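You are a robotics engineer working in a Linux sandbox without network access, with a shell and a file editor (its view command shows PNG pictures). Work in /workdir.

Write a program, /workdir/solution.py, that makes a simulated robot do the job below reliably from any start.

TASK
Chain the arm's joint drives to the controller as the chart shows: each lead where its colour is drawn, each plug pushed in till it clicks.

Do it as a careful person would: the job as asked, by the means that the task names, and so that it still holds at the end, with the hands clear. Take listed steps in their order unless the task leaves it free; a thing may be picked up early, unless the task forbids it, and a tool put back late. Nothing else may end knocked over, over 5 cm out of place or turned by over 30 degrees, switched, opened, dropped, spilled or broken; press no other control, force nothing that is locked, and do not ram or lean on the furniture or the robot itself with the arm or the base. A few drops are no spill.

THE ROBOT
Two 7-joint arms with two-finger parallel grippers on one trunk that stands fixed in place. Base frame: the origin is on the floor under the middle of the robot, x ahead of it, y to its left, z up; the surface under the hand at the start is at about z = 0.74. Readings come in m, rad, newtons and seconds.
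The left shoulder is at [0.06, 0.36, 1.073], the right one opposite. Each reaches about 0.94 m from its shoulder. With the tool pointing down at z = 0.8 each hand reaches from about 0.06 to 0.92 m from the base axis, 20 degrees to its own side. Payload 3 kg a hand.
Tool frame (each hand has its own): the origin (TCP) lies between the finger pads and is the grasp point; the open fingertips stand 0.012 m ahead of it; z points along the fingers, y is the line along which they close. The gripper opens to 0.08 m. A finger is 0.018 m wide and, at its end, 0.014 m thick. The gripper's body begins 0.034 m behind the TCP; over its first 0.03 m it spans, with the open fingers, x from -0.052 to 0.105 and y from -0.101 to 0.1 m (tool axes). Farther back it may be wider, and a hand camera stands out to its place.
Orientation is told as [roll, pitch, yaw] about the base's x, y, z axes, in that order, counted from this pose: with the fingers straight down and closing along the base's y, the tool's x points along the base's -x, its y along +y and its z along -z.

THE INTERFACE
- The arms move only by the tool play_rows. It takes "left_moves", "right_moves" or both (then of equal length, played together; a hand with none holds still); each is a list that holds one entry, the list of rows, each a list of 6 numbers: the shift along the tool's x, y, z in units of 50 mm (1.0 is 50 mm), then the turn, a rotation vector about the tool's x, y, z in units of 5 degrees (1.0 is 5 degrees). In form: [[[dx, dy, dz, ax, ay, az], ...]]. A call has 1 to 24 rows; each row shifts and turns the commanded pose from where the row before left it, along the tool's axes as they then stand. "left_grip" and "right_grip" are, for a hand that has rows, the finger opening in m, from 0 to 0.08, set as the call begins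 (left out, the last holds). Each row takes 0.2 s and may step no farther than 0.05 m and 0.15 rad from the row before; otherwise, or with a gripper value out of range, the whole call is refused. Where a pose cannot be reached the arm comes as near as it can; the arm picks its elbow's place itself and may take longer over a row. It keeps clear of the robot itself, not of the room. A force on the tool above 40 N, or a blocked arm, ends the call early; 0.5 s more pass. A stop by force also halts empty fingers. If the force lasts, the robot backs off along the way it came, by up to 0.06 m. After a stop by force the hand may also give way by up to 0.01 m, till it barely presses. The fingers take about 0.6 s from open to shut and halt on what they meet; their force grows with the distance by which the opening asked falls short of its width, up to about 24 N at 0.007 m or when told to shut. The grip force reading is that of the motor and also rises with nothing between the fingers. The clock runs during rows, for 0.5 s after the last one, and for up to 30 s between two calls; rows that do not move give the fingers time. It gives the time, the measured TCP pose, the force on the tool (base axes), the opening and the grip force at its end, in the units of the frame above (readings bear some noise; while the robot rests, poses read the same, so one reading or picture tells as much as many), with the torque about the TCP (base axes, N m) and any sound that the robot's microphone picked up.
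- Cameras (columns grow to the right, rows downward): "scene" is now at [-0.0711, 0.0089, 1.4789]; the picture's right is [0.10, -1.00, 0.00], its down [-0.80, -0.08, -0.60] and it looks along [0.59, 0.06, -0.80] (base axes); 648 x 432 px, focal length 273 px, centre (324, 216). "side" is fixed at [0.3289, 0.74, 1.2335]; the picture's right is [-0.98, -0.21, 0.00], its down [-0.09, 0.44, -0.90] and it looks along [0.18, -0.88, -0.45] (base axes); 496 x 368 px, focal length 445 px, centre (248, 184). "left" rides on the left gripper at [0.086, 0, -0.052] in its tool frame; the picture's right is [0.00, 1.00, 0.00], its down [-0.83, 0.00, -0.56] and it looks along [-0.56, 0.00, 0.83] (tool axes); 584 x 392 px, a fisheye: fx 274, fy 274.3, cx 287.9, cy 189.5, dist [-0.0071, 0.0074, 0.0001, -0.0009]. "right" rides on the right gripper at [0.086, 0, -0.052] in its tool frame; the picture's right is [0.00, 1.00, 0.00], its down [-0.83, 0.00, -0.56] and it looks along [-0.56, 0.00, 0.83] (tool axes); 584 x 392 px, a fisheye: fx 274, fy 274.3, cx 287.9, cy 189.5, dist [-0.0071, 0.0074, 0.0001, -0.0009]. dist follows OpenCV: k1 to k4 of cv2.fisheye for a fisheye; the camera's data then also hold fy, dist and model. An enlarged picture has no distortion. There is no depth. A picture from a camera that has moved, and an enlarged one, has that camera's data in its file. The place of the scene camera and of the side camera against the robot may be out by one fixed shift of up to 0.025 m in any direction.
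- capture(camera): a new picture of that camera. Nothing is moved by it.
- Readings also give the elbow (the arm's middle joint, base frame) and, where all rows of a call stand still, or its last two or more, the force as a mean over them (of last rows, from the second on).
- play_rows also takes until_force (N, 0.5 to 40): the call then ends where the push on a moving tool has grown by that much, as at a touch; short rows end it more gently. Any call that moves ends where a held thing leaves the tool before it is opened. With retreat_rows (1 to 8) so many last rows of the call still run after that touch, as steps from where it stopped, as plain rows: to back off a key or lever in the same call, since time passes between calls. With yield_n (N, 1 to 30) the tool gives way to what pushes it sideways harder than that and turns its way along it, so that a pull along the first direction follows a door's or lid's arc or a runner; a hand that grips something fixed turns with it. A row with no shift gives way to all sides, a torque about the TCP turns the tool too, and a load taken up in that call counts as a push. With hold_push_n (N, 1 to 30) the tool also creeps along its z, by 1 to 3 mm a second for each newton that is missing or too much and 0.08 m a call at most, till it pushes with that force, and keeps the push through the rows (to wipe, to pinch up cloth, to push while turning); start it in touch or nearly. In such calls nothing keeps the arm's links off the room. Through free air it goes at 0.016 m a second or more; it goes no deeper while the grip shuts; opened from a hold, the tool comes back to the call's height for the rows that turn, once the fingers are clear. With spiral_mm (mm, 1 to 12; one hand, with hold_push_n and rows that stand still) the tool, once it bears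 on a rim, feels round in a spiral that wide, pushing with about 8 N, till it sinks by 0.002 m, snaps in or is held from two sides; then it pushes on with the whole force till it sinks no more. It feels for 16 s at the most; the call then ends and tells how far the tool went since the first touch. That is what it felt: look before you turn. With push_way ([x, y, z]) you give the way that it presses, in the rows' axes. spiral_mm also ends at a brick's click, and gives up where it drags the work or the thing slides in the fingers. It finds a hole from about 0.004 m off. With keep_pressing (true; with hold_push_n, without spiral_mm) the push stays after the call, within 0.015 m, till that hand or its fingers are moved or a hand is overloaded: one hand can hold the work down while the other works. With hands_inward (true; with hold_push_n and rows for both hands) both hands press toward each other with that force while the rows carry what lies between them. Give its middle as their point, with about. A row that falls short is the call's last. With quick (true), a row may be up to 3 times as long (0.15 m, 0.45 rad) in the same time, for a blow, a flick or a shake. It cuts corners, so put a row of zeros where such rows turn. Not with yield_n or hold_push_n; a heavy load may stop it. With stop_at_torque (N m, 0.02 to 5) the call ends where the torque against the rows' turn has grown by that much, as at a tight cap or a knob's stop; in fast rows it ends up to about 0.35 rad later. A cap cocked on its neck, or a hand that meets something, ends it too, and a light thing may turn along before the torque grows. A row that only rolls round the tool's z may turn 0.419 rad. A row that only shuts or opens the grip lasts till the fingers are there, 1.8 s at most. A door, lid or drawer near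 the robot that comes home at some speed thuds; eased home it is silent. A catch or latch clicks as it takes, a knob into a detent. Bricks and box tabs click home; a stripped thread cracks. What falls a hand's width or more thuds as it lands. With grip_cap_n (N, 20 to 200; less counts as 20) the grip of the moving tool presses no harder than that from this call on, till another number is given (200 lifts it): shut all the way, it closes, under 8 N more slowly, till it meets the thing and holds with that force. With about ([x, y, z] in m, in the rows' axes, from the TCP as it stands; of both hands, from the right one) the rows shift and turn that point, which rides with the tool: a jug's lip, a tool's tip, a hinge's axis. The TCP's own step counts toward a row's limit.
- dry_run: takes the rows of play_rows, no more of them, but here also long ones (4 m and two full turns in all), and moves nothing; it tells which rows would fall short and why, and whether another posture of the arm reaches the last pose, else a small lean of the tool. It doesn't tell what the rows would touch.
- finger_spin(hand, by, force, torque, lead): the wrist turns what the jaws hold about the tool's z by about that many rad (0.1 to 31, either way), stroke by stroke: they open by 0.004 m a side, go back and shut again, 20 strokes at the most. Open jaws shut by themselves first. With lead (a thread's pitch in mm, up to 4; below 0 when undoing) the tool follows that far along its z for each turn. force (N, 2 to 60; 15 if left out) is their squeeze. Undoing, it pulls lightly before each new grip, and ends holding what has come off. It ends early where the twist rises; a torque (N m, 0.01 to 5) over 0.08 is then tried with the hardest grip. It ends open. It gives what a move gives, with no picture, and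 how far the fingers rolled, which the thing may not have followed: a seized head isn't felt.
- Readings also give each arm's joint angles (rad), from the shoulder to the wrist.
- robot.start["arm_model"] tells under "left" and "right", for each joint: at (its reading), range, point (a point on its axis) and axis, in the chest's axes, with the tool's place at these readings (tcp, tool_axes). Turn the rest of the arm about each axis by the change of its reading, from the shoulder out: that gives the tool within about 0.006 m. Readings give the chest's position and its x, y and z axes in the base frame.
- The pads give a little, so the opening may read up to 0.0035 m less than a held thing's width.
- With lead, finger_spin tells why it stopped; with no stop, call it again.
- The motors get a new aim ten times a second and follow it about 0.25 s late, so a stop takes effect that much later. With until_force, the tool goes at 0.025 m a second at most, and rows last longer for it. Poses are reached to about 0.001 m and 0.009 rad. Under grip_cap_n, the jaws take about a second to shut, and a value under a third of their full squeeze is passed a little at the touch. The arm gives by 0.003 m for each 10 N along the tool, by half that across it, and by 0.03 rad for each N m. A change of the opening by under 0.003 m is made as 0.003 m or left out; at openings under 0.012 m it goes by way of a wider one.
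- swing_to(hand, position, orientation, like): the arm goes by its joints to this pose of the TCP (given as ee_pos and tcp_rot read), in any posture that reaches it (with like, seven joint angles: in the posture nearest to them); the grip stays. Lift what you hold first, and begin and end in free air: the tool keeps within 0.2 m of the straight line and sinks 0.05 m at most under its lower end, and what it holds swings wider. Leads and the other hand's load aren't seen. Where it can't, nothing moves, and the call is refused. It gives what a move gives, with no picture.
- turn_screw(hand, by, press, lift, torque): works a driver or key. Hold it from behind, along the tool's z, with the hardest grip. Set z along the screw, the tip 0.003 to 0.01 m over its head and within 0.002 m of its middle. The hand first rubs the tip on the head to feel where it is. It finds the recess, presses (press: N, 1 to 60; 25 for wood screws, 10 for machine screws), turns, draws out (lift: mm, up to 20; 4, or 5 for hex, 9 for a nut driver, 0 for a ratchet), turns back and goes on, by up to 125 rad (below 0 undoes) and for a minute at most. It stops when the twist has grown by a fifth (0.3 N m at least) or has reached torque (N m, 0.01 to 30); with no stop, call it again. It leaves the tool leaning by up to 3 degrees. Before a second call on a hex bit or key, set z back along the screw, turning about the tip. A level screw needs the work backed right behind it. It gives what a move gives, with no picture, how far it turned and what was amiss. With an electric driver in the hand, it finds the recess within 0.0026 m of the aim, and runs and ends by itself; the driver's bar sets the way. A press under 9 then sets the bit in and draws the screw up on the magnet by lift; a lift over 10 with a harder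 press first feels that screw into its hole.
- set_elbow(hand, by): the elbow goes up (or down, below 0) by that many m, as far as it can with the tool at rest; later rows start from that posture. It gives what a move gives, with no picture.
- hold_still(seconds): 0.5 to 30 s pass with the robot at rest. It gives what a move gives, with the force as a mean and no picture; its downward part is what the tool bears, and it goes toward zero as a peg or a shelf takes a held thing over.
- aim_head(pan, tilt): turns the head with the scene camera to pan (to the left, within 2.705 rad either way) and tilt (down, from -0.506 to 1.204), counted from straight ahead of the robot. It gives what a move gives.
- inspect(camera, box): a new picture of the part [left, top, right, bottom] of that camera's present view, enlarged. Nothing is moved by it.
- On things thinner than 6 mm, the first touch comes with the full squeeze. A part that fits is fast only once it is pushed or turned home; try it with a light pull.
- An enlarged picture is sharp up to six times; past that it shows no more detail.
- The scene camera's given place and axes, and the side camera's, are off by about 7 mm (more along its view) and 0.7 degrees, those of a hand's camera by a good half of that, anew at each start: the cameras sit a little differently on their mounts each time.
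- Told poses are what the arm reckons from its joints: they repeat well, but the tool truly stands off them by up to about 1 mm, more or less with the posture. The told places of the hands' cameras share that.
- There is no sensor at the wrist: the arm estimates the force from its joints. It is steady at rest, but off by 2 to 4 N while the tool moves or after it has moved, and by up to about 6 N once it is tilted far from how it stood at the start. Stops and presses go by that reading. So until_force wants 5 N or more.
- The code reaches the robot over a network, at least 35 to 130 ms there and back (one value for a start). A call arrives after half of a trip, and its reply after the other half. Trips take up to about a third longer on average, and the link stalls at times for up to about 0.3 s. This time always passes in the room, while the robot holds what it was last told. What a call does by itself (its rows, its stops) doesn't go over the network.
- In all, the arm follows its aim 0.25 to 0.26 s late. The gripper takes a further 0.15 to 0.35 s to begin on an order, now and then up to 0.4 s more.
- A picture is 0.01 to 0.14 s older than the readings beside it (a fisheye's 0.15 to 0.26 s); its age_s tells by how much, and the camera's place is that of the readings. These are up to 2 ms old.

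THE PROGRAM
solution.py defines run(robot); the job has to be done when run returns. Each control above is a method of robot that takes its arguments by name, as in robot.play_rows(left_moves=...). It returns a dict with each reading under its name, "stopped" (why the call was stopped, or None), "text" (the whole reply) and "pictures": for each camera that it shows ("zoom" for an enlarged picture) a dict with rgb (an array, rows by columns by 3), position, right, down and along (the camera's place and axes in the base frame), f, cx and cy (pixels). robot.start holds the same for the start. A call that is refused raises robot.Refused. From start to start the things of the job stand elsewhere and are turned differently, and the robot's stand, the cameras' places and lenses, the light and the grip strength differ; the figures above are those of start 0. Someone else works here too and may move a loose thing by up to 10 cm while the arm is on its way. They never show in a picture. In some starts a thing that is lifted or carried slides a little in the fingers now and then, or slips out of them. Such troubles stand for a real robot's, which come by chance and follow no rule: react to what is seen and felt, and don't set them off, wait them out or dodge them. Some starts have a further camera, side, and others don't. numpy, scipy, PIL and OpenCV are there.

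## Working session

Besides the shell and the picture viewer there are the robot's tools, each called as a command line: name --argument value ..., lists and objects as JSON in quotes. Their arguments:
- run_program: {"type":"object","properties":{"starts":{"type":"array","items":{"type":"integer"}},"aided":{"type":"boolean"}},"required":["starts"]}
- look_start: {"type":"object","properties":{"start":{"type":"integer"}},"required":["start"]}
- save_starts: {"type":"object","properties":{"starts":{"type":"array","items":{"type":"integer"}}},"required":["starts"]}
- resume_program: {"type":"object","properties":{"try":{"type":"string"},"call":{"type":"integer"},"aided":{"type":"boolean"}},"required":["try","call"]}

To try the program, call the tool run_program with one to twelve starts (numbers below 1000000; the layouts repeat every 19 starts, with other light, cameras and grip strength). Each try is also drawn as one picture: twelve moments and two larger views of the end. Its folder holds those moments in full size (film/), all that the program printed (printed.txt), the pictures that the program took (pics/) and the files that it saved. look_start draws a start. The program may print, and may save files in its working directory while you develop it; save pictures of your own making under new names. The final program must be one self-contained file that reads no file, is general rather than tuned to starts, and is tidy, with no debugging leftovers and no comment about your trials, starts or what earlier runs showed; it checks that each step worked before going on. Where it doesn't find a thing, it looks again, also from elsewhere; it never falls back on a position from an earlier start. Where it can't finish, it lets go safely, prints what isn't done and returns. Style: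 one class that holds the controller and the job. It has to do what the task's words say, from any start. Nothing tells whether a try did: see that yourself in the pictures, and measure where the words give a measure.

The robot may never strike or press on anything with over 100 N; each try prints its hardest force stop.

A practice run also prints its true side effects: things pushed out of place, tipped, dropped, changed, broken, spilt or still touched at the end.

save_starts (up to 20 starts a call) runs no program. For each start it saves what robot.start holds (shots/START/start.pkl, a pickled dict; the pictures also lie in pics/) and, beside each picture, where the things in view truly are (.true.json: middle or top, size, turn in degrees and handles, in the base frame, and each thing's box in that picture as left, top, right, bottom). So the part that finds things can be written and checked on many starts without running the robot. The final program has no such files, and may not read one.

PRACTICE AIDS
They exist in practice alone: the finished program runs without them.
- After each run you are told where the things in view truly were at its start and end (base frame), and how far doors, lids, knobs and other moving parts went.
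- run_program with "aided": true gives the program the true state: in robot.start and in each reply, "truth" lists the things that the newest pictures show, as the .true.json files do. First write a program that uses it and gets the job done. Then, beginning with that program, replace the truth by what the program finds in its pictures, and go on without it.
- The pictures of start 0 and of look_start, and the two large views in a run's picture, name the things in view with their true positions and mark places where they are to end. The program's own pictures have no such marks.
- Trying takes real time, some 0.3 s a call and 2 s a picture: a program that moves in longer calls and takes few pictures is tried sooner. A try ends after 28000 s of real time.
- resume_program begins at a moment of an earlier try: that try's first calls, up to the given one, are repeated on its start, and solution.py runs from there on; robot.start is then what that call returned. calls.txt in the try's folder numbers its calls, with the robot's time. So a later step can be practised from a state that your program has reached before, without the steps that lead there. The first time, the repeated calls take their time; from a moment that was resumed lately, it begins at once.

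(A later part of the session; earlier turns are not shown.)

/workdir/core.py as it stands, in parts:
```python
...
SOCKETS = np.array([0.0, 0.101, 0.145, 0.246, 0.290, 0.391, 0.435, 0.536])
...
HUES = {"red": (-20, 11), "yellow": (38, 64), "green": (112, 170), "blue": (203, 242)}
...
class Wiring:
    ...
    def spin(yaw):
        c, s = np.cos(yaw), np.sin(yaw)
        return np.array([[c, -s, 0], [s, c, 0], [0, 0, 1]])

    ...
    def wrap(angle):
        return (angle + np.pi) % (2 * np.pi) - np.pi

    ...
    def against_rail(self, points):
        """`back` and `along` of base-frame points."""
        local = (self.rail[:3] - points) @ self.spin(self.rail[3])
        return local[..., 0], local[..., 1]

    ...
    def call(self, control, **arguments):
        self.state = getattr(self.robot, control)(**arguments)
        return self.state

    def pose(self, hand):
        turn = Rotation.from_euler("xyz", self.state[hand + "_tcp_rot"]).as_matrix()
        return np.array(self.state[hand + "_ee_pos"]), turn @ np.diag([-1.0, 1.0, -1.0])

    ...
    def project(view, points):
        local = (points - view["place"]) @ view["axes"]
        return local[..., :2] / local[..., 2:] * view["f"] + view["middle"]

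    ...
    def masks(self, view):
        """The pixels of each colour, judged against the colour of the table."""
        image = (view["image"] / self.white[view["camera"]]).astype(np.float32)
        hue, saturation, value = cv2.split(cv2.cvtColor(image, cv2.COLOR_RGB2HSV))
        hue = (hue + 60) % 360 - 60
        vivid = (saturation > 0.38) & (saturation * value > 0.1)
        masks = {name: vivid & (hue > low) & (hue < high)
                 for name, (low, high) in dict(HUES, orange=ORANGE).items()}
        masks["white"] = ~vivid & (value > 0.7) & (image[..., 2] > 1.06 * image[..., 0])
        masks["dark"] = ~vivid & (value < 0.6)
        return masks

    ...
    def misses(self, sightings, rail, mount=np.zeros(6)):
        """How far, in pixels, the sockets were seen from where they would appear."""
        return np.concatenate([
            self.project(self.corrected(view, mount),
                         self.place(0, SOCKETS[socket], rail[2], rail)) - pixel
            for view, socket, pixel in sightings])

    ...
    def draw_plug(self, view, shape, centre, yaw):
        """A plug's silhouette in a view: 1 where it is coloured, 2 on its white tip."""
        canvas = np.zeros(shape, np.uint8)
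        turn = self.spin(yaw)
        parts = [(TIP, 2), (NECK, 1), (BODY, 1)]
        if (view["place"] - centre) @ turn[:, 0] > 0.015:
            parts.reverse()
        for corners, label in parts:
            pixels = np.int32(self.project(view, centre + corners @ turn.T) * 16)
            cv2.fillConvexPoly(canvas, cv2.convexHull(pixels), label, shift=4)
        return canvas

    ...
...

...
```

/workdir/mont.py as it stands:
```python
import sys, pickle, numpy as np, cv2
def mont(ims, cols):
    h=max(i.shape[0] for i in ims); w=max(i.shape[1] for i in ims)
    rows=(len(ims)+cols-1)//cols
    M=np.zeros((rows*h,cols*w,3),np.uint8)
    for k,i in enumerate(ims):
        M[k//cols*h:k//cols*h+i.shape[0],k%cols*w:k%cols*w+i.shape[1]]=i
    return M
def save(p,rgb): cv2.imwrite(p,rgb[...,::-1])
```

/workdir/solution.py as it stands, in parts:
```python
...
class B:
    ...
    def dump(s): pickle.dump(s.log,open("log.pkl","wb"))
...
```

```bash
        return centre, self.wrap(yaw), quality

    def find_plugs(self, view, masks, colour):
        """The plugs of one colour in a view. They are rubbed out of that colour's mask."""
        height, width = masks[colour].shape
        middle = self.ground(view, [width / 2, height / 2], LYING)
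        scale = view["f"] / ((middle - view["place"]) @ view["axes"][:, 2])
        hidden = np.any([masks[other] for other in HUES if other != colour], axis=0)
        plugs = []
        density = cv2.GaussianBlur(np.float32(masks[colour]), (0, 0), 0.006 * scale)
        for _ in range(5):
            _, peak, _, pixel = cv2.minMaxLoc(density)
            if peak < 0.5:
                break
            own = masks[colour]
            evidence = (np.where(own, 1.0, np.where(hidden, 0.0, -1.0)),
                        np.where(masks["white"], 1.0, np.where(own, -1.0, 0.0)))
            centre, yaw, quality = self.fit_plug(view, evidence, self.ground(view, pixel, LYING))
            cv2.circle(density, pixel, int(0.012 * scale), 0, -1)
            if quality > 0.55:
                plugs.append({"colour": colour, "centre": centre, "yaw": yaw, "quality": quality,
                              "eye": view["place"]})
                covered = cv2.dilate(self.draw_plug(view, own.shape, centre, yaw), None,
                                     iterations=int(0.002 * scale) + 1) > 0
                masks[colour] = own & ~covered
                density[covered] = 0
        return plugs

    def take_stock(self, views):
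        """Note the plugs, the cords and the table's edges that these views show."""
        plugs, clutter = [], {name: [] for name in (*HUES, "edge")}
        for view in views:
            masks = self.masks(view)
            points = self.ground_map(view, TABLE + 0.002)
            back, along = self.against_rail(points)
            bench = (back > -0.045) & (back < 0.36) & (abs(along - SOCKETS.mean()) < 0.53)
            masks["edge"] = cv2.morphologyEx(np.uint8(masks["dark"]), cv2.MORPH_OPEN,
                                             np.ones((21, 21), np.uint8)) > 0
            for name in clutter:
                masks[name] = masks[name] & bench
            for colour in HUES:
                plugs += self.find_plugs(view, masks, colour)
            for name in clutter:
                stride = np.s_[::8, ::8] if name == "edge" else np.s_[::2, ::2]
                clutter[name].append(points[stride][masks[name][stride]])
        self.clutter = {name: np.concatenate(points) for name, points in clutter.items()}
        self.filled, self.loose, kept = {}, [], []
        for plug in sorted(plugs, key=lambda plug: -plug["quality"]):
            same = [other for other in kept if other["colour"] == plug["colour"]]
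            if len(same) == 2 or any(
                    np.linalg.norm(other["centre"] - plug["centre"]) < 0.015 for other in same):
                continue
            kept.append(plug)
            sight = plug["eye"] - plug["centre"]
            raised = plug["centre"] + sight * (self.rail[2] - LYING) / sight[2]
            back, along = self.against_rail(raised)
            socket = int(np.argmin(np.abs(SOCKETS - along)))
            if abs(back - SEATED_BACK) < 0.014 and abs(along - SOCKETS[socket]) < 0.008:
                self.filled[socket] = dict(plug, centre=raised)
            else:
                self.loose.append(plug)
        return len(kept)

    def survey(self):
        """Look over the bench from the head, and from the hands if a plug is missing."""
        self.take_stock([
            self.look("scene", self.region((-0.04, 0.31), (along - 0.2, along + 0.2), (TABLE,)))
            for along in SOCKETS.mean() + np.array([-0.31, 0.0, 0.31])])
        self.clicked &= set(self.filled)

    def crowding(self, centre, yaw, names, plugs):
        """How many points of cords and plugs lie under a plug's place or where the fingers go."""
        solid = np.array(list(product(np.arange(-0.024, 0.028, 0.004), (-0.008, 0, 0.008), (0,))))
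        points = np.concatenate([self.clutter[name] for name in names] + [
            plug["centre"] + solid @ self.spin(plug["yaw"]).T for plug in plugs] + [np.zeros((1, 3))])
        ahead, aside, _ = ((points - centre) @ self.spin(yaw)).T
        return np.sum((ahead > -0.026) & (ahead < 0.028)
                      & (np.abs(aside) < np.where(ahead < 0.01, 0.031, 0.012)))

    # ------------------------------------------------------------------ handling

    def clear_of_rail(self, pose):
        corners = pose[0] + HAND_CORNERS @ pose[1].T
        back, along = self.against_rail(corners)
        beside = along.max() < -0.06 or along.min() > SOCKETS[-1] + 0.08
        low = corners[:, 2] < self.rail[2] + 0.012
        return beside or (back.min() > 0.008 and not any(
            np.any(low & (back < 0.045) & (abs(along - SOCKETS[socket]) < 0.025))
            for socket in self.filled))

    def route(self, plug, goal, yaw, hold):
        """The tool's poses from above a plug down to it, and with it to a goal."""
        back, along = self.against_rail(plug["centre"])
        goal_back, goal_along = self.against_rail(goal)
        height = TABLE + (0.14 if abs(goal_along - along) > 0.15 else 0.07)
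        grasp = self.holding(plug["centre"], plug["yaw"], hold)
        sideways = np.clip(goal_along - along, -0.04, 0.04)
        carry = [(plug["centre"] + [0, 0, 0.02], plug["yaw"]),
                 (self.place(max(back, LANE_BACK), along + sideways, height), plug["yaw"]),
                 (self.place(max(goal_back, LANE_BACK), goal_along, height), yaw),
                 (self.place(goal_back + 0.012, goal_along, goal[2] + 0.012), yaw), (goal, yaw)]
        above = np.r_[grasp[0][:2], FREE_HEIGHT], self.attitude(plug["yaw"] + hold["flip"], 0)
        return {"approach": [above, (grasp[0] + [0, 0, 0.09], grasp[1])], "grasp": grasp,
                "carry": [self.holding(*stop, hold) for stop in carry], "hold": hold}

    def hand_for(self, route, beyond=()):
        """A hand that can follow the whole route without touching the drives, or None."""
        if not all(map(self.clear_of_rail, (route["grasp"], route["carry"][-2]))):
            return None
        path = [*route["approach"], route["grasp"], *route["carry"], *beyond]
        side = route["grasp"][0][1] + route["carry"][-1][0][1]
        for hand in sorted(SIDES, key=lambda hand: -SIDES[hand] * side):
            if self.reaches(hand, path):
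                return hand
        return None

    def take(self, hand, plug, route):
        """Measure a plug from just above it and grip it; returns the width between the fingers."""
        self.go(hand, route["approach"], grip=OPENING)
        frame = np.array(list(product((-0.05, 0.05), (-0.05, 0.05), (0,))))
        view = self.look(hand, plug["centre"] + frame @ self.spin(plug["yaw"]).T)
        seen = [other for other in self.find_plugs(view, self.masks(view), plug["colour"])
                if np.linalg.norm(other["centre"] - plug["centre"]) < 0.015
                and abs(self.wrap(other["yaw"] - plug["yaw"])) < 0.5]
        if not seen:
            raise Setback("the plug is no longer where it was seen")
        place, axes = self.holding(seen[0]["centre"], seen[0]["yaw"], route["hold"])
        self.go(hand, [(place + [0, 0, 0.045], axes)])
        self.go(hand, [(place, axes)], guard=8)
        return self.set_grip(hand, 0.0)

    def put_down(self, hand, hold):
        """Lower what the hand holds till it lies on the table, and let go."""
        place, axes = self.pose(hand)
        if self.state[hand + "_grip_width"] > 0.003:
            self.move(hand, (np.r_[place[:2], LYING + hold["above"] + 0.001], axes), guard=6)
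        self.set_grip(hand, OPENING)

    def free_spot(self, plug, backs, alongs, wish):
        """The place among those offered with the least clutter and the least cost `wish`."""
        names = [name for name in self.clutter if name != plug["colour"]]
        others = [other for other in self.loose if other is not plug]

        def cost(spot):
            crowd = self.crowding(self.place(*spot, LYING), self.rail[3], names, others)
            return wish(*spot) + 0.1 * (crowd > 0) + 0.001 * crowd

        return self.place(*min(product(backs, alongs), key=cost), LYING)

    def shift(self, plug, spot, mate_along):
        """Lay a plug at another spot, turned toward the drives the way that its cord bends."""
        bend = np.pi / 2 * np.sign(mate_along - self.against_rail(spot)[1])
        askew = self.wrap(plug["yaw"] - self.rail[3] - bend) + bend
        for most, flip in product((2.2, 1.4, 0.0), (0.0, np.pi)):
            turn = -np.clip(askew, -most, most)
            start = self.wrap(plug["yaw"] + flip)
            if max(abs(start), abs(start + turn)) > 2.3:
                continue
            hold = dict(UPRIGHT, flip=flip)
            route = self.route(plug, spot + [0, 0, 0.001], plug["yaw"] + turn, hold)
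            hand = self.hand_for(route)
            if hand:
                break
        else:
            raise Setback("no hand can take the plug")
        try:
            if not 0.012 < self.take(hand, plug, route) < 0.024:
                raise Setback("the grip missed the plug")
            self.go(hand, route["carry"], guard=10)
        finally:
            self.put_down(hand, hold)
            self.park(hand)

    def push_home(self, hand):
        """Push the held plug into the socket before it; tells whether it clicked."""
        inward = self.spin(self.rail[3])[:, 0] @ self.pose(hand)[1]
        self.call("play_rows", **{hand + "_moves": [[[0.0] * 6] * 6]}, hold_push_n=28,
                  spiral_mm=5, push_way=inward.tolist())
        heard = str(self.state.get("heard"))
        return ("snap" in heard or "click" in heard) \
            and self.against_rail(self.pose(hand)[0])[0] < 0.036

    def seat(self, plug, socket):
        """Take a plug and push it into a socket; tells whether a hand could try that."""
        yaw = self.rail[3]
        before, home = (self.place(back, SOCKETS[socket], self.rail[2])
                        for back in (SEATED_BACK + 0.017, SEATED_BACK - 0.003))
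        route = self.route(plug, before, yaw, LEANING)
        hand = self.hand_for(route, [self.holding(home, yaw, LEANING),
                                     self.holding(before + [0, 0, 0.1], yaw, LEANING)])
        if not hand:
            return False
        try:
            if not 0.0152 < self.take(hand, plug, route) < 0.018:
                raise Setback("the plug does not lie square in the fingers")
            self.go(hand, route["carry"][:-1], guard=10)
            self.move(hand, route["carry"][-1], guard=8)
            if not self.push_home(hand):
                out = self.place(0.07, SOCKETS[socket], self.rail[2])
                self.move(hand, self.holding(out, yaw, LEANING), guard=30)
                raise Setback("the plug did not click")
            self.clicked.add(socket)
            self.set_grip(hand, OPENING)
        except Setback:
            self.put_down(hand, LEANING)
            raise
        finally:
            self.park(hand)
        return True

    # ----------------------------------------------------------------------- job

    def sockets_of(self, colour):
        first = 2 * self.order.index(colour)
        return [first, first + 1]

    def open_sockets(self, colour):
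        return [socket for socket in self.sockets_of(colour) if socket not in self.clicked]

    def plugs_of(self, colour):
        """The loose plugs of a lead, from left to right."""
        return sorted((plug for plug in self.loose if plug["colour"] == colour),
                      key=lambda plug: self.against_rail(plug["centre"])[1])

    def in_bay(self, colour, along, margin=0.03):
        """Whether a place lies where this lead's loop is to come."""
        left, right = SOCKETS[self.sockets_of(colour)]
        return left - margin < along < right + margin

    def intruders(self, colour):
        """Plugs of other, wholly loose leads that this lead's loop would cover."""
        return [plug for plug in self.loose
                if plug["colour"] != colour and len(self.plugs_of(plug["colour"])) == 2
                and self.in_bay(colour, self.against_rail(plug["centre"])[1])]

    def make_room(self, colour, other):
        """Move a plug of the other lead toward the nearest place outside this lead's bay."""
        pair = self.plugs_of(other)
        now = np.array([self.against_rail(plug["centre"])[1] for plug in pair])
        names = [name for name in self.clutter if name != other]
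        strangers = [plug for plug in self.loose if plug["colour"] != other]

        def cost(alongs):
            total = np.abs(alongs - now).sum()
            for along in alongs:
                total += 10 * self.in_bay(colour, along, 0.045)
                total += sum(0.15 if self.open_sockets(lead) else 0.5 for lead in self.order
                             if lead != other and self.in_bay(lead, along))
                total += 0.1 * (self.crowding(self.place(0.11, along, LYING), self.rail[3],
                                              names, strangers) > 0)
            return total

        goal = min((along + np.array([-0.04, 0.04]) for along in np.arange(-0.12, 0.66, 0.01)),
                   key=cost)
        leading = int(goal.sum() > now.sum())
        ahead = (goal[leading] - now[leading]) * (2 * leading - 1)
        index = leading if ahead > 0.025 else 1 - leading
        spot = self.free_spot(pair[index], np.arange(0.08, 0.17, 0.01), [goal[index]],
                              lambda back, _: abs(back - 0.11))
        self.shift(pair[index], spot, goal[1 - index])

    def advance(self, colour):
        """Do the next step for one lead."""
        intruders = self.intruders(colour)
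        if intruders:
            return self.make_room(colour, intruders[0]["colour"])
        plugs, sockets = self.plugs_of(colour), self.open_sockets(colour)
        if not plugs:
            raise Setback("its plug is not to be seen")
        now = np.mean([self.against_rail(plug["centre"])[1] for plug in plugs])
        leading = -1 if SOCKETS[sockets].mean() > now else 0
        plug, socket = plugs[leading], sockets[leading]
        others = [other for other in self.loose if other is not plug]
        handy = abs(self.wrap(plug["yaw"] - self.rail[3])) < 1.5 \
            and self.crowding(plug["centre"], plug["yaw"], HUES, others) < 4
        if not (handy and self.seat(plug, socket)):
            spot = self.free_spot(
                plug, np.arange(0.07, 0.15, 0.01), SOCKETS[socket] + np.arange(-0.04, 0.041, 0.01),
                lambda back, along: np.hypot(back - 0.08, along - SOCKETS[socket]))
            self.shift(plug, spot, SOCKETS[socket ^ 1])

    def wire(self):
        """Work lead by lead, looking over the bench before every step."""
        colour = None
        for _ in range(60):
            self.survey()
            left = [lead for lead in self.order
                    if self.open_sockets(lead) and self.tries.get(lead, 0) < 12]
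            if not left:
                return
            if colour not in left:
                colour = min(left, key=lambda lead: (len(self.open_sockets(lead)),
                                                     len(self.intruders(lead))))
            self.tries[colour] = self.tries.get(colour, 0) + 1
            try:
                self.advance(colour)
            except Setback as setback:
                print(f"{colour} lead: {setback}; looking again")

    def run(self):
        try:
            for hand in SIDES:
                self.park(hand)
            self.measure_rail()
            self.read_chart()
            self.wire()
        except (Setback, self.robot.Refused) as trouble:
            print(f"Stopped: {trouble}")
        undone = [colour for colour in self.order or HUES
                  if not self.order or self.open_sockets(colour)]
        print(f"Not plugged in: {', '.join(undone)}" if undone else "All four leads are plugged in.")


def run(robot):
    Wiring(robot).run()
E
cat > vt0.py <<'E'
# offline test of rail, chart and plug finding on the run-007 pictures
import sys,pickle,time,types
from core import *
from mont import *
np.set_printoptions(precision=1,suppress=True,linewidth=170)
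I=[]
for s in range(12):
    L=pickle.load(open(f'runs/007_start{s}/log.pkl','rb'))
    st=pickle.load(open(f'shots/{s}/start.pkl','rb'))
    w=Wiring(types.SimpleNamespace(start=st))
    if s==0: print(L[4].keys(),[k for k in L[4].get('read',{})])
    v=w.view_of('scene',L[4]['pic'])
    x,y,_=np.moveaxis(w.ground_map(v,TABLE),2,0)
    w.white['scene']=np.median(v['image'][(abs(x-.52)<.1)&(abs(y)<.3)],axis=0)
    R=[w.ground(vv,p,.774) for vv in (w.view_of('scene',l['pic']) for l in L[7:9]) for p in w.rings(vv)]
    R=np.array(R); x0=np.median(R[:,0]); R=R[abs(R[:,0]-x0)<.012]
    w.rail=np.array([x0,R[:,1].max(),.774,0])
    t=time.time(); V=[w.view_of('scene',l['pic']) for l in L[5:7]]; n=w.take_stock(V); t=time.time()-t
    T=[q for q in (L[4].get('truth') or L[4]['read']['truth']) if q['name']=='network plug']
    E=[]
    for p in w.loose:
        q=min(T,key=lambda q:np.linalg.norm(p['centre']-q['centre'])); E.append([*((p['centre']-q['centre'])[:2]*1000),np.degrees(w.wrap(p['yaw']-np.radians(q['yaw']+90))),p['quality']*100,w.crowding(p['centre'],p['yaw'],HUES,[o for o in w.loose if o is not p])])
    E=np.array(E); print(s,n,len(R),'%.1fs'%t,'sd',E[:,:2].std(0),'yaw',E[:,2],'q',E[:,3].min().round(),'crowd',E[:,4])
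    for vv,l in zip(V,L[5:7]):
        im=l['pic']['rgb'].copy()
        for p in w.loose:
            c=w.draw_plug(vv,im.shape[:2],p['centre'],p['yaw'])
            cv2.drawContours(im,cv2.findContours(np.uint8(c>0),0,1)[0],-1,(255,0,255),1)
        if s in (1,2,4,8,9,10): I.append(im[60:400])
save('view/m1.png',mont(I,2))
E
python3 vt0.py
```

```text
dict_keys(['tag', 'cam', 'pic', 'truth']) []
0 8 13 0.3s sd [1.3 2.3] yaw [ 0.1  0.4  2.9 -0.5 -0.2 -0.9  2.   2.3] q 60.0 crowd [ 0.  0. 10.  0.  0.  0.  0.  0.]
1 8 12 0.3s sd [2.5 4. ] yaw [-0.5 -2.4  0.4  0.4  0.5 -0.2  0.4  2. ] q 61.0 crowd [ 0.  0. 29. 28.  0.  0.  0.  0.]
2 6 13 0.5s sd [0.7 1.8] yaw [-0.2  2.2  1.5  0.7 -0.5  1.2] q 70.0 crowd [ 0. 79.  0.  0.  7. 52.]
3 8 12 0.3s sd [0.8 4.3] yaw [ 0.6  0.7 -1.6  1.5  1.7  1.4 -0.3  2.3] q 66.0 crowd [  0.   0.   0.   0.   0.   0.   0. 110.]
4 8 13 0.3s sd [1.  3.5] yaw [-0.9 -0.7  0.6 -0.4  0.5 -2.7 -1.6 -2.4] q 72.0 crowd [ 0.  0.  0.  0.  0.  0.  1. 91.]
5 8 14 0.3s sd [0.9 3.1] yaw [-1.7 -1.9 -1.9 -2.   1.2 -1.6  1.1  2.1] q 68.0 crowd [0. 0. 0. 0. 0. 0. 0. 0.]
6 8 14 0.3s sd [1.8 9.2] yaw [-0.7  0.4  0.9 -1.1 -0.5 -1.4  1.3 -2.2] q 76.0 crowd [0. 0. 0. 0. 0. 0. 0. 0.]
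7 8 12 0.3s sd [4. 4.] yaw [0.6 1.4 1.  0.5 2.4 3.6 1.2 2. ] q 56.0 crowd [0. 0. 0. 0. 0. 0. 0. 0.]
8 8 12 0.2s sd [3.4 5.1] yaw [-1.  -0.5 -0.6 -1.3 -0.3  0.5  1.4  1.2] q 62.0 crowd [  0.   0.  30.   0. 130.   0.   0.   0.]
9 8 13 0.5s sd [1.9 3. ] yaw [ 0.1  1.2 -0.3  0.9  1.  -0.7 -0.9  1.4] q 71.0 crowd [ 58.   0.   0. 181. 150.   0.   0.   0.]
10 6 12 0.5s sd [0.8 2.3] yaw [ 1.2  1.3 -1.9 -1.7  2.9  1.4] q 68.0 crowd [  0.   0.  12.   0. 193.   0.]
11 6 13 0.4s sd [4.8 4.5] yaw [-0.8 -0.7 -2.9  1.8  1.9 -1.5] q 68.0 crowd [19.  0.  0.  0.  0.  0.]
```

View /workdir/view/m1.png

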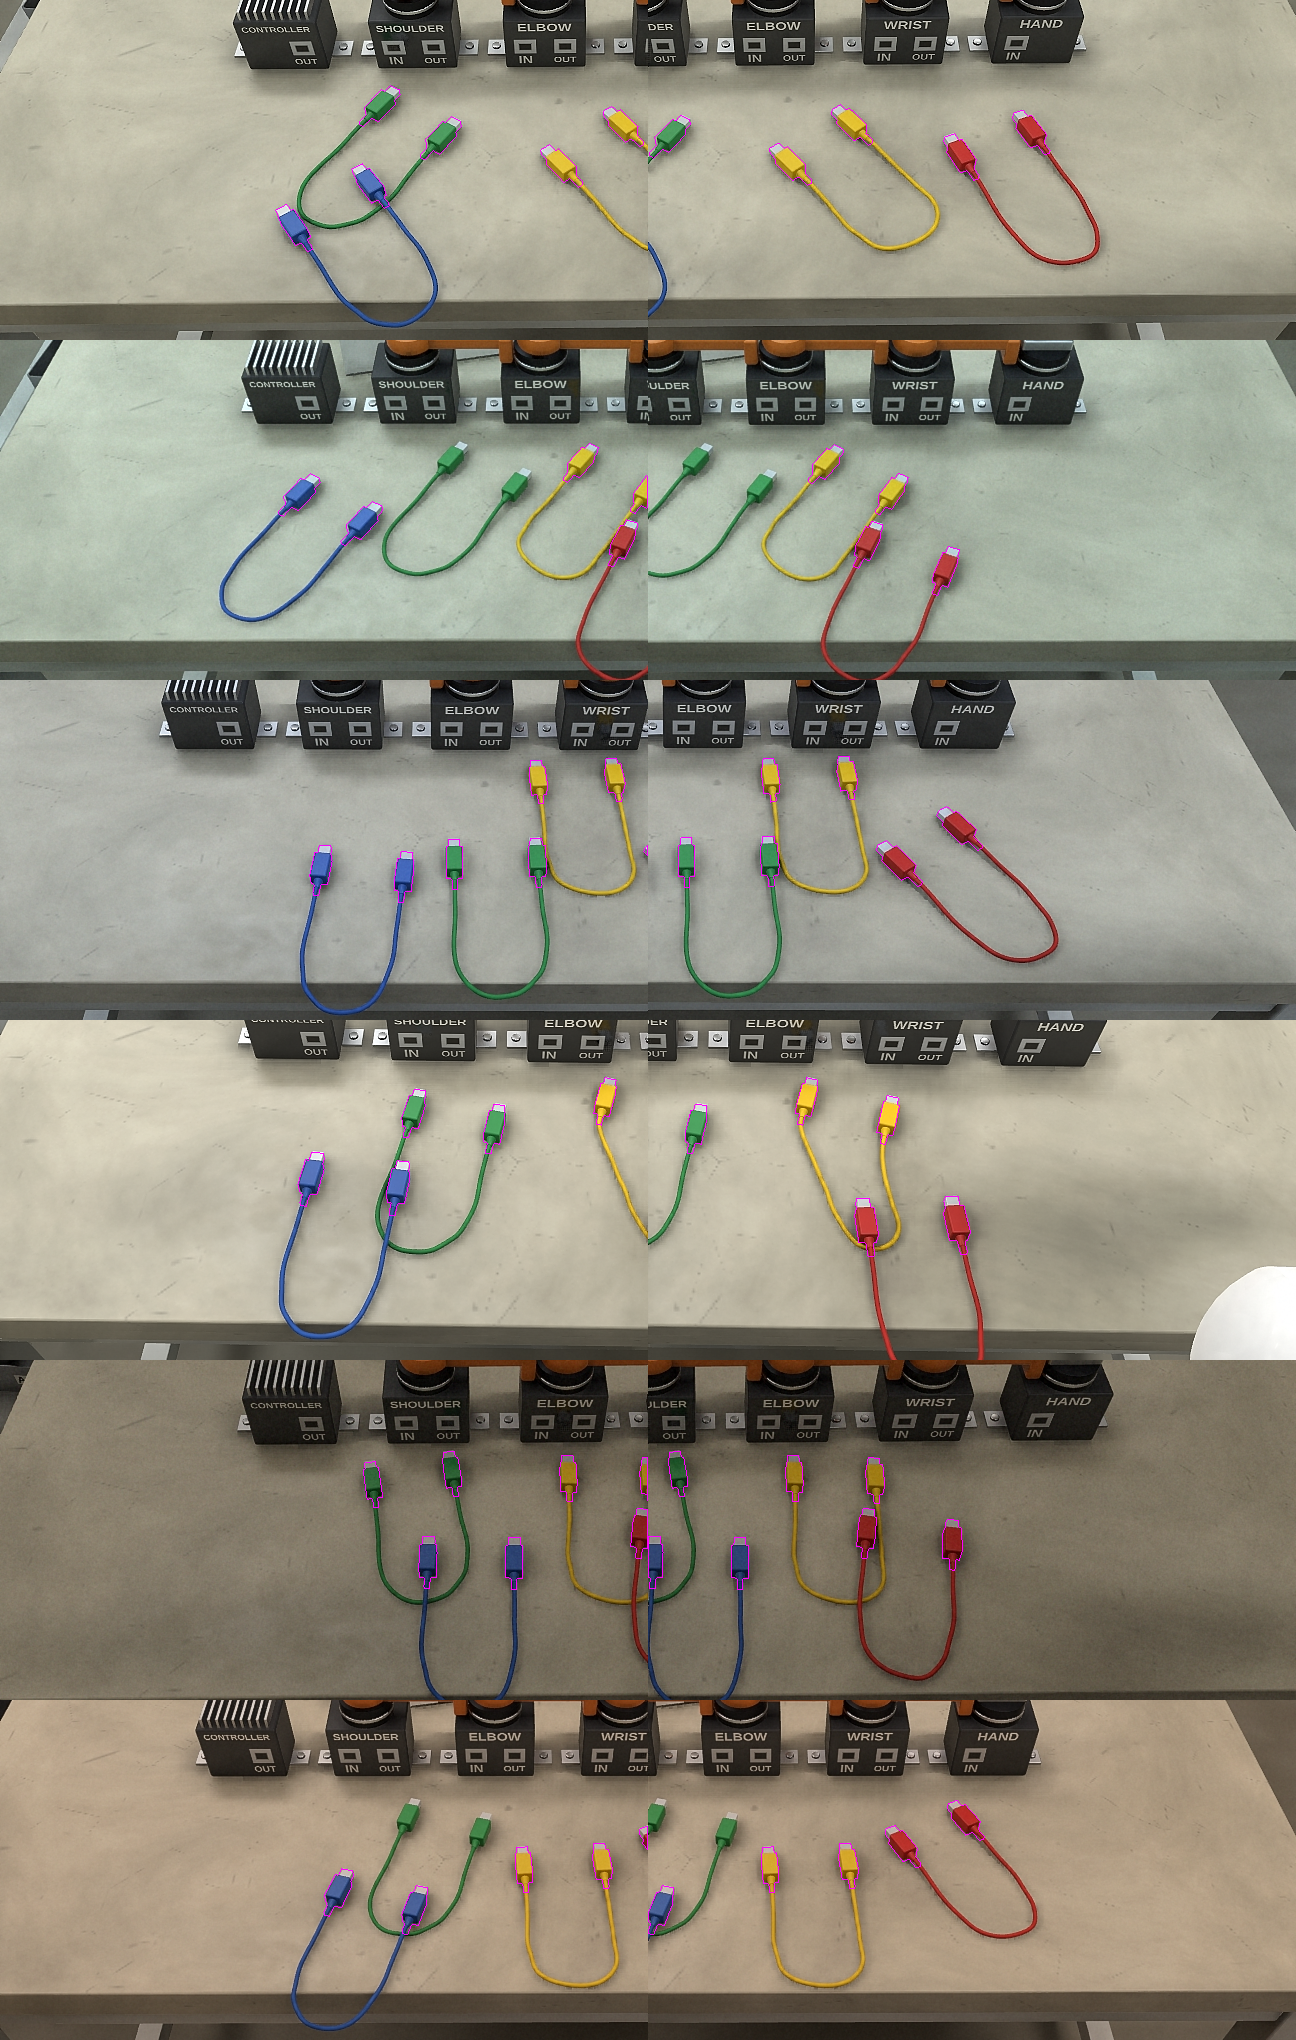

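```bash
cd /workdir; ls runs/010_start0/pics | head -8; du -sh runs; df -h . | tail -1
python3 - <<'E'
s=open('core.py').read()
s=s.replace("vivid = (saturation > 0.38) & (saturation * value > 0.1)","vivid = (saturation > 0.28) & (saturation * value > 0.1)")
s=s.replace("""            pixels = np.int32(self.project(view, centre + corners @ turn.T) * 16)
            cv2.fillConvexPoly(canvas, cv2.convexHull(pixels), label, shift=4)""","""            pixels = self.project(view, centre + corners @ turn.T)
            pixels -= 0.5 * np.sign(pixels - pixels.mean(0))    # the fill includes the border
            cv2.fillConvexPoly(canvas, cv2.convexHull(np.int32(pixels * 16)), label, shift=4)""")
open('core.py','w').write(s)
E
python3 vt0.py
cat > dbg.py <<'E'


# ======================= practice logging (not part of the final program) =======================
import time as _time, pickle as _pickle, traceback as _tb
def note(*a):
    with open("notes.txt", "a") as f: print(*a, file=f)
class Logged(Wiring):
    n = 0; truth = None; t0 = _time.time()
    def call(self, control, **a):
        t = _time.time()
        r = super().call(control, **a); self.n += 1
        if r.get("truth"): self.truth = r["truth"]
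        if r.get("stopped") or r.get("heard") or "out of reach" in r["text"]:
            note("   !", control, "t=%.1f" % r["clock"], "heard=%s" % r.get("heard"), str(r.get("stopped"))[:150], "SHORT" if "out of reach" in r["text"] else "")
        return r
    def tr(self): return [q for q in self.truth or [] if q["name"] == "network plug"]
    def show(self, p):
        b, a = self.against_rail(p["centre"]); s = "%s(%d,%d y%d q%d" % (p["colour"][0].upper(), b*1e3, a*1e3, np.degrees(p["yaw"]), p["quality"]*100)
        if self.tr():
            q = min(self.tr(), key=lambda q: np.linalg.norm(p["centre"]-q["centre"])); e = (p["centre"]-q["centre"])*1e3
            ey = np.degrees(self.wrap(p["yaw"]-np.radians(q["yaw"]+90))); h = round(1e3*np.diff(q["foot_top_z"])[0])
            e = e @ self.spin(p["yaw"])
            s += " e%.0f,%.0f,%.0f" % (e[0], e[1], ey) + (" t%d h%d" % (q["tilt"], h) if h != 15 else "")
        return s + ")"
    def move(self, hand, goal, **k):
        ok = super().move(hand, goal, **k)
        if not ok: note("   miss", hand, np.round(goal[0], 3), "err", np.round((self.pose(hand)[0]-goal[0])*1e3, 1), k, self.state[hand+"_joint angles"])
        return ok
    def calibrate(self, hand, along):
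        super().calibrate(hand, along); note("calib", hand, np.round(self.mount[hand]*1e3, 1), self.white[hand])
    def measure_rail(self):
        super().measure_rail(); note("rail", np.round(self.rail*1e3, 1), "scene", np.round(self.mount["scene"]*1e3, 1))
    def fit_rail(self, s, doubt):
        super().fit_rail(s, doubt); note("fit_rail", [int(k[1]) for k in s], np.round(self.misses(s, self.rail), 1))
    def read_chart(self):
        super().read_chart(); note("chart", self.order)
    def survey(self):
        super().survey()
        note("[%.0fs real %.0fs]" % (self.state["clock"], _time.time()-self.t0), "clicked", sorted(self.clicked), "filled", sorted(self.filled), *[self.show(p) for c in HUES for p in self.plugs_of(c)])
        _pickle.dump({k: getattr(self, k) for k in ("mount", "white", "rail", "order")}, open("calib.pkl", "wb"))
    def find_plugs(self, view, masks, colour):
        r = super().find_plugs(view, masks, colour)
        if view["camera"] != "scene": self.near = r
        return r
    def take(self, hand, plug, route):
        self.near = []
        try: w = super().take(hand, plug, route)
        finally: note("   take", hand, *[self.show(p) for p in self.near], "w", self.state[hand+"_grip_width"], "z %.4f" % self.pose(hand)[0][2], self.state[hand+"_joint angles"])
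        return w
    def shift(self, plug, spot, *a):
        note(" SHIFT", self.show(plug), "to", np.round(np.array(self.against_rail(spot))*1e3)); return super().shift(plug, spot, *a)
    def seat(self, plug, socket):
        note(" SEAT", self.show(plug), "in", socket); r = super().seat(plug, socket)
        if not r: note("   no hand")
        return r
    def push_home(self, hand):
        r = super().push_home(hand); p = self.pose(hand)[0]; b, a = self.against_rail(p)
        note("   push", r, "back %.1f along %+.1f z %+.1f" % (b*1e3, 1e3*(a-SOCKETS[np.argmin(abs(SOCKETS-a))]), 1e3*(p[2]-self.rail[2])), self.state.get("the %s tool went since the first touch" % hand), "w", self.state[hand+"_grip_width"])
        return r
    def advance(self, colour):
        try: return super().advance(colour)
        except Setback as e: note("   SETBACK", str(e)[:120]); raise
def run(robot):
    try: Logged(robot).run()
    except Exception: note(_tb.format_exc()); raise
E
cat core.py dbg.py > solution.py
```

```text
000_left.json
000_left.png
000_right.json
000_right.png
000_scene.json
000_scene.png
000_side.json
000_side.png
410M	runs
/dev/vda        252G  1.9G   80G   3% /
dict_keys(['tag', 'cam', 'pic', 'truth']) []
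0 8 13 0.3s sd [1.1 2.2] yaw [-1.   1.4  0.6  0.7  0.3 -0.7  0.2  1.6] q 87.0 crowd [ 0.  0.  0.  0.  0.  0. 14.  0.]
1 8 12 0.3s sd [2.4 3.9] yaw [-0.2  0.  -0.8  0.5 -0.   0.5  1.8  2.7] q 81.0 crowd [ 0.  0.  0. 34.  0. 28.  0.  0.]
2 8 13 0.5s sd [0.4 1.3] yaw [-0.1  0.1  0.6  0.7 -0.9  0.5  4.2  3. ] q 76.0 crowd [82.  0.  0. 10. 59.  0.  0.  0.]
3 8 12 0.4s sd [1.1 4.2] yaw [ 0.7 -0.1  0.   1.2  0.2  0.9 -1.   1.2] q 90.0 crowd [  0.   0.   0.   0.   0.   0.   0. 116.]
4 8 13 0.3s sd [1.  3.5] yaw [ 1.3  0.3  0.  -0.5 -0.3  1.1 -0.2 -0.3] q 89.0 crowd [ 0.  0.  0.  0.  0.  0. 84.  0.]
5 8 14 0.3s sd [1.2 3. ] yaw [-0.9 -1.2  0.5 -0.   0.1 -2.  -1.2  1. ] q 91.0 crowd [0. 0. 0. 0. 0. 0. 0. 0.]
6 8 14 0.3s sd [1.6 9.4] yaw [ 1.1  0.3  0.8 -0.3  1.  -0.7  0.7  0. ] q 97.0 crowd [0. 0. 0. 0. 0. 0. 0. 0.]
7 8 12 0.3s sd [3.9 3.7] yaw [ 0.1 -0.5  1.1  1.2  1.1  0.5  2.4  2.5] q 77.0 crowd [0. 0. 0. 0. 0. 0. 0. 0.]
8 8 12 0.3s sd [3.5 5.1] yaw [ 0.2 -2.3 -1.6 -0.2 -1.  -0.1 -0.6  0. ] q 90.0 crowd [  0.   0.  32.   0.   0. 149.   0.   0.]
9 8 13 0.6s sd [1.5 3. ] yaw [-0.7  1.3  0.8  1.9  0.4 -1.2  0.2  0.9] q 94.0 crowd [  0.  62.   0. 188.   0. 148.   0.   0.]
10 8 12 0.5s sd [0.6 1.9] yaw [ 2.3  1.8  1.6  0.8 -1.4 -1.9  1.8  1.1] q 79.0 crowd [  0.   0. 220.   0.  13.   0.   0.  99.]
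11 8 13 0.3s sd [4.5 3.9] yaw [ 0.5  0.6  0.  -0.1 -3.6 -0.5  2.1  2.2] q 79.0 crowd [ 0. 21.  0.  0.  0.  0.  0.  0.]
```

run_program --starts '[0]' --aided true

```text
start 0: the program crashed; ended at 11 s after 9 calls; force stops 0; side effects: none; picture: runs/011_start0/film.png
truly, at the start (base frame, m): network lead middle [0.438, -0.098, 0.743]; network plug middle [0.541, -0.075, 0.747], turned -101.0 degrees; network plug middle [0.524, -0.158, 0.747], turned -101.0 degrees; network lead middle [0.373, 0.232, 0.743]; network plug middle [0.478, 0.22, 0.747], turned -120.0 degrees; network plug middle [0.436, 0.147, 0.747], turned -120.0 degrees; network lead middle [0.397, -0.277, 0.743]; network plug middle [0.497, -0.242, 0.747], turned -95.0 degrees; network plug middle [0.49, -0.326, 0.747], turned -95.0 degrees; network lead middle [0.457, 0.094, 0.743]; network plug middle [0.551, 0.153, 0.747], turned -91.0 degrees; network plug middle [0.55, 0.069, 0.747], turned -90.0 degrees; wiring chart middle [0.848, 0.098, 0.873], turned -86.0 degrees
truly, at the end (base frame, m): network lead middle [0.438, -0.098, 0.743]; network plug middle [0.541, -0.075, 0.747], turned -101.0 degrees; network plug middle [0.524, -0.158, 0.747], turned -101.0 degrees; network lead middle [0.373, 0.232, 0.743]; network plug middle [0.478, 0.22, 0.747], turned -120.0 degrees; network plug middle [0.436, 0.147, 0.747], turned -120.0 degrees; network lead middle [0.397, -0.277, 0.743]; network plug middle [0.497, -0.242, 0.747], turned -95.0 degrees; network plug middle [0.49, -0.326, 0.747], turned -95.0 degrees; network lead middle [0.457, 0.094, 0.743]; network plug middle [0.551, 0.153, 0.747], turned -91.0 degrees; network plug middle [0.55, 0.069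, 0.747], turned -90.0 degrees
Traceback (most recent call last):
  File "solution.py", line 833, in run
    try: Logged(robot).run()
         ~~~~~~~~~~~~~~~~~^^
  File "solution.py", line 758, in run
    self.measure_rail()
    ~~~~~~~~~~~~~~~~~^^
  File "solution.py", line 801, in measure_rail
    super().measure_rail(); note("rail", np.round(self.rail*1e3, 1), "scene", np.round(self.mount["scene"]*1e3, 1))
    ~~~~~~~~~~~~~~~~~~~~^^
  File "solution.py", line 380, in measure_rail
    self.calibrate(hand, along)
    ~~~~~~~~~~~~~~^^^^^^^^^^^^^
  File "solution.py", line 799, in calibrate
    super().calibrate(hand, along); note("calib", hand, np.round(self.mount[hand]*1e3, 1), self.white[hand])
    ~~~~~~~~~~~~~~~~~^^^^^^^^^^^^^
  File "solution.py", line 252, in calibrate
    if not self.move(hand, (over, self.attitude(self.rail[3], -0.7)), grip=0.05):
           ~~~~~~~~~^^^^^^^^^^^^^^^^^^^^^^^^^^^^^^^^^^^^^^^^^^^^^^^^^^^^^^^^^^^^
  File "solution.py", line 795, in move
    ok = super().move(hand, goal, **k)
  File "solution.py", line 130, in move
    rows = self.rows(self.pose(hand), goal, step, sweep)
                     ~~~~~~~~~^^^^^^
  File "solution.py", line 108, in pose
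    turn = Rotation.from_euler("xyz", self.state[hand + "_tcp_rot"]).as_matrix()
                                      ~~~~~~~~~~^^^^^^^^^^^^^^^^^^^
KeyError: 'left_tcp_rot'
```

```bash
cd /workdir; python3 - <<'E'
s=open('core.py').read()
s=s.replace("""        self.state = getattr(self.robot, control)(**arguments)
        return self.state
""","""        \"\"\"Use a control of the robot and keep the newest value of every reading.\"\"\"
        reply = getattr(self.robot, control)(**arguments)
        self.state = {**self.state, "heard": None, **reply}
        return reply
""")
open('core.py','w').write(s)
E
cat core.py dbg.py > solution.py
```

```text
(no output)
```

run_program --starts '[0]' --aided true

```text
start 0: the program ran to its end; ended at 801 s after 572 calls; force stops 0; side effects: none; picture: runs/012_start0/film.png
truly, at the start (base frame, m): network lead middle [0.438, -0.098, 0.743]; network plug middle [0.541, -0.075, 0.747], turned -101.0 degrees; network plug middle [0.524, -0.158, 0.747], turned -101.0 degrees; network lead middle [0.373, 0.232, 0.743]; network plug middle [0.478, 0.22, 0.747], turned -120.0 degrees; network plug middle [0.436, 0.147, 0.747], turned -120.0 degrees; network lead middle [0.397, -0.277, 0.743]; network plug middle [0.497, -0.242, 0.747], turned -95.0 degrees; network plug middle [0.49, -0.326, 0.747], turned -95.0 degrees; network lead middle [0.457, 0.094, 0.743]; network plug middle [0.551, 0.153, 0.747], turned -91.0 degrees; network plug middle [0.55, 0.069, 0.747], turned -90.0 degrees; wiring chart middle [0.848, 0.098, 0.873], turned -86.0 degrees
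truly, at the end (base frame, m): network lead middle [0.456, -0.233, 0.744]; network plug middle [0.564, -0.233, 0.748], turned -127.0 degrees; network plug middle [0.512, -0.327, 0.748], turned -110.0 degrees; network lead middle [0.406, 0.33, 0.743]; network plug middle [0.504, 0.366, 0.747], turned -92.0 degrees; network plug middle [0.502, 0.288, 0.747], turned -90.0 degrees; network lead middle [0.5, -0.131, 0.754]; network plug middle [0.596, -0.053, 0.774], turned -88.0 degrees; network plug middle [0.584, -0.219, 0.747], turned -98.0 degrees; network lead middle [0.407, 0.029, 0.743]; network plug middle [0.501, 0.087, 0.747], turned -90.0 degrees; network plug middle [0.5, 0.008, 0.747], turned -89.0 degrees
blue lead: no hand can take the plug; looking again
blue lead: no hand can take the plug; looking again
blue lead: no hand can take the plug; looking again
blue lead: no hand can take the plug; looking again
blue lead: no hand can take the plug; looking again
blue lead: no hand can take the plug; looking again
blue lead: no hand can take the plug; looking again
blue lead: no hand can take the plug; looking again
blue lead: no hand can take the plug; looking again
blue lead: no hand can take the plug; looking again
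blue lead: no hand can take the plug; looking again
blue lead: no hand can take the plug; looking again
red lead: no hand can take the plug; looking again
red lead: no hand can take the plug; looking again
red lead: no hand can take the plug; looking again
red lead: no hand can take the plug; looking again
red lead: no hand can take the plug; looking again
red lead: no hand can take the plug; looking again
red lead: no hand can take the plug; looking again
yellow lead: no hand can take the plug; looking again
yellow lead: no hand can take the plug; looking again
yellow lead: no hand can take the plug; looking again
yellow lead: no hand can take the plug; looking again
yellow lead: no hand can take the plug; looking again
yellow lead: no hand can take the plug; looking again
yellow lead: no hand can take the plug; looking again
yellow lead: no hand can take the plug; looking again
Not plugged in: yellow, blue, red, green
```

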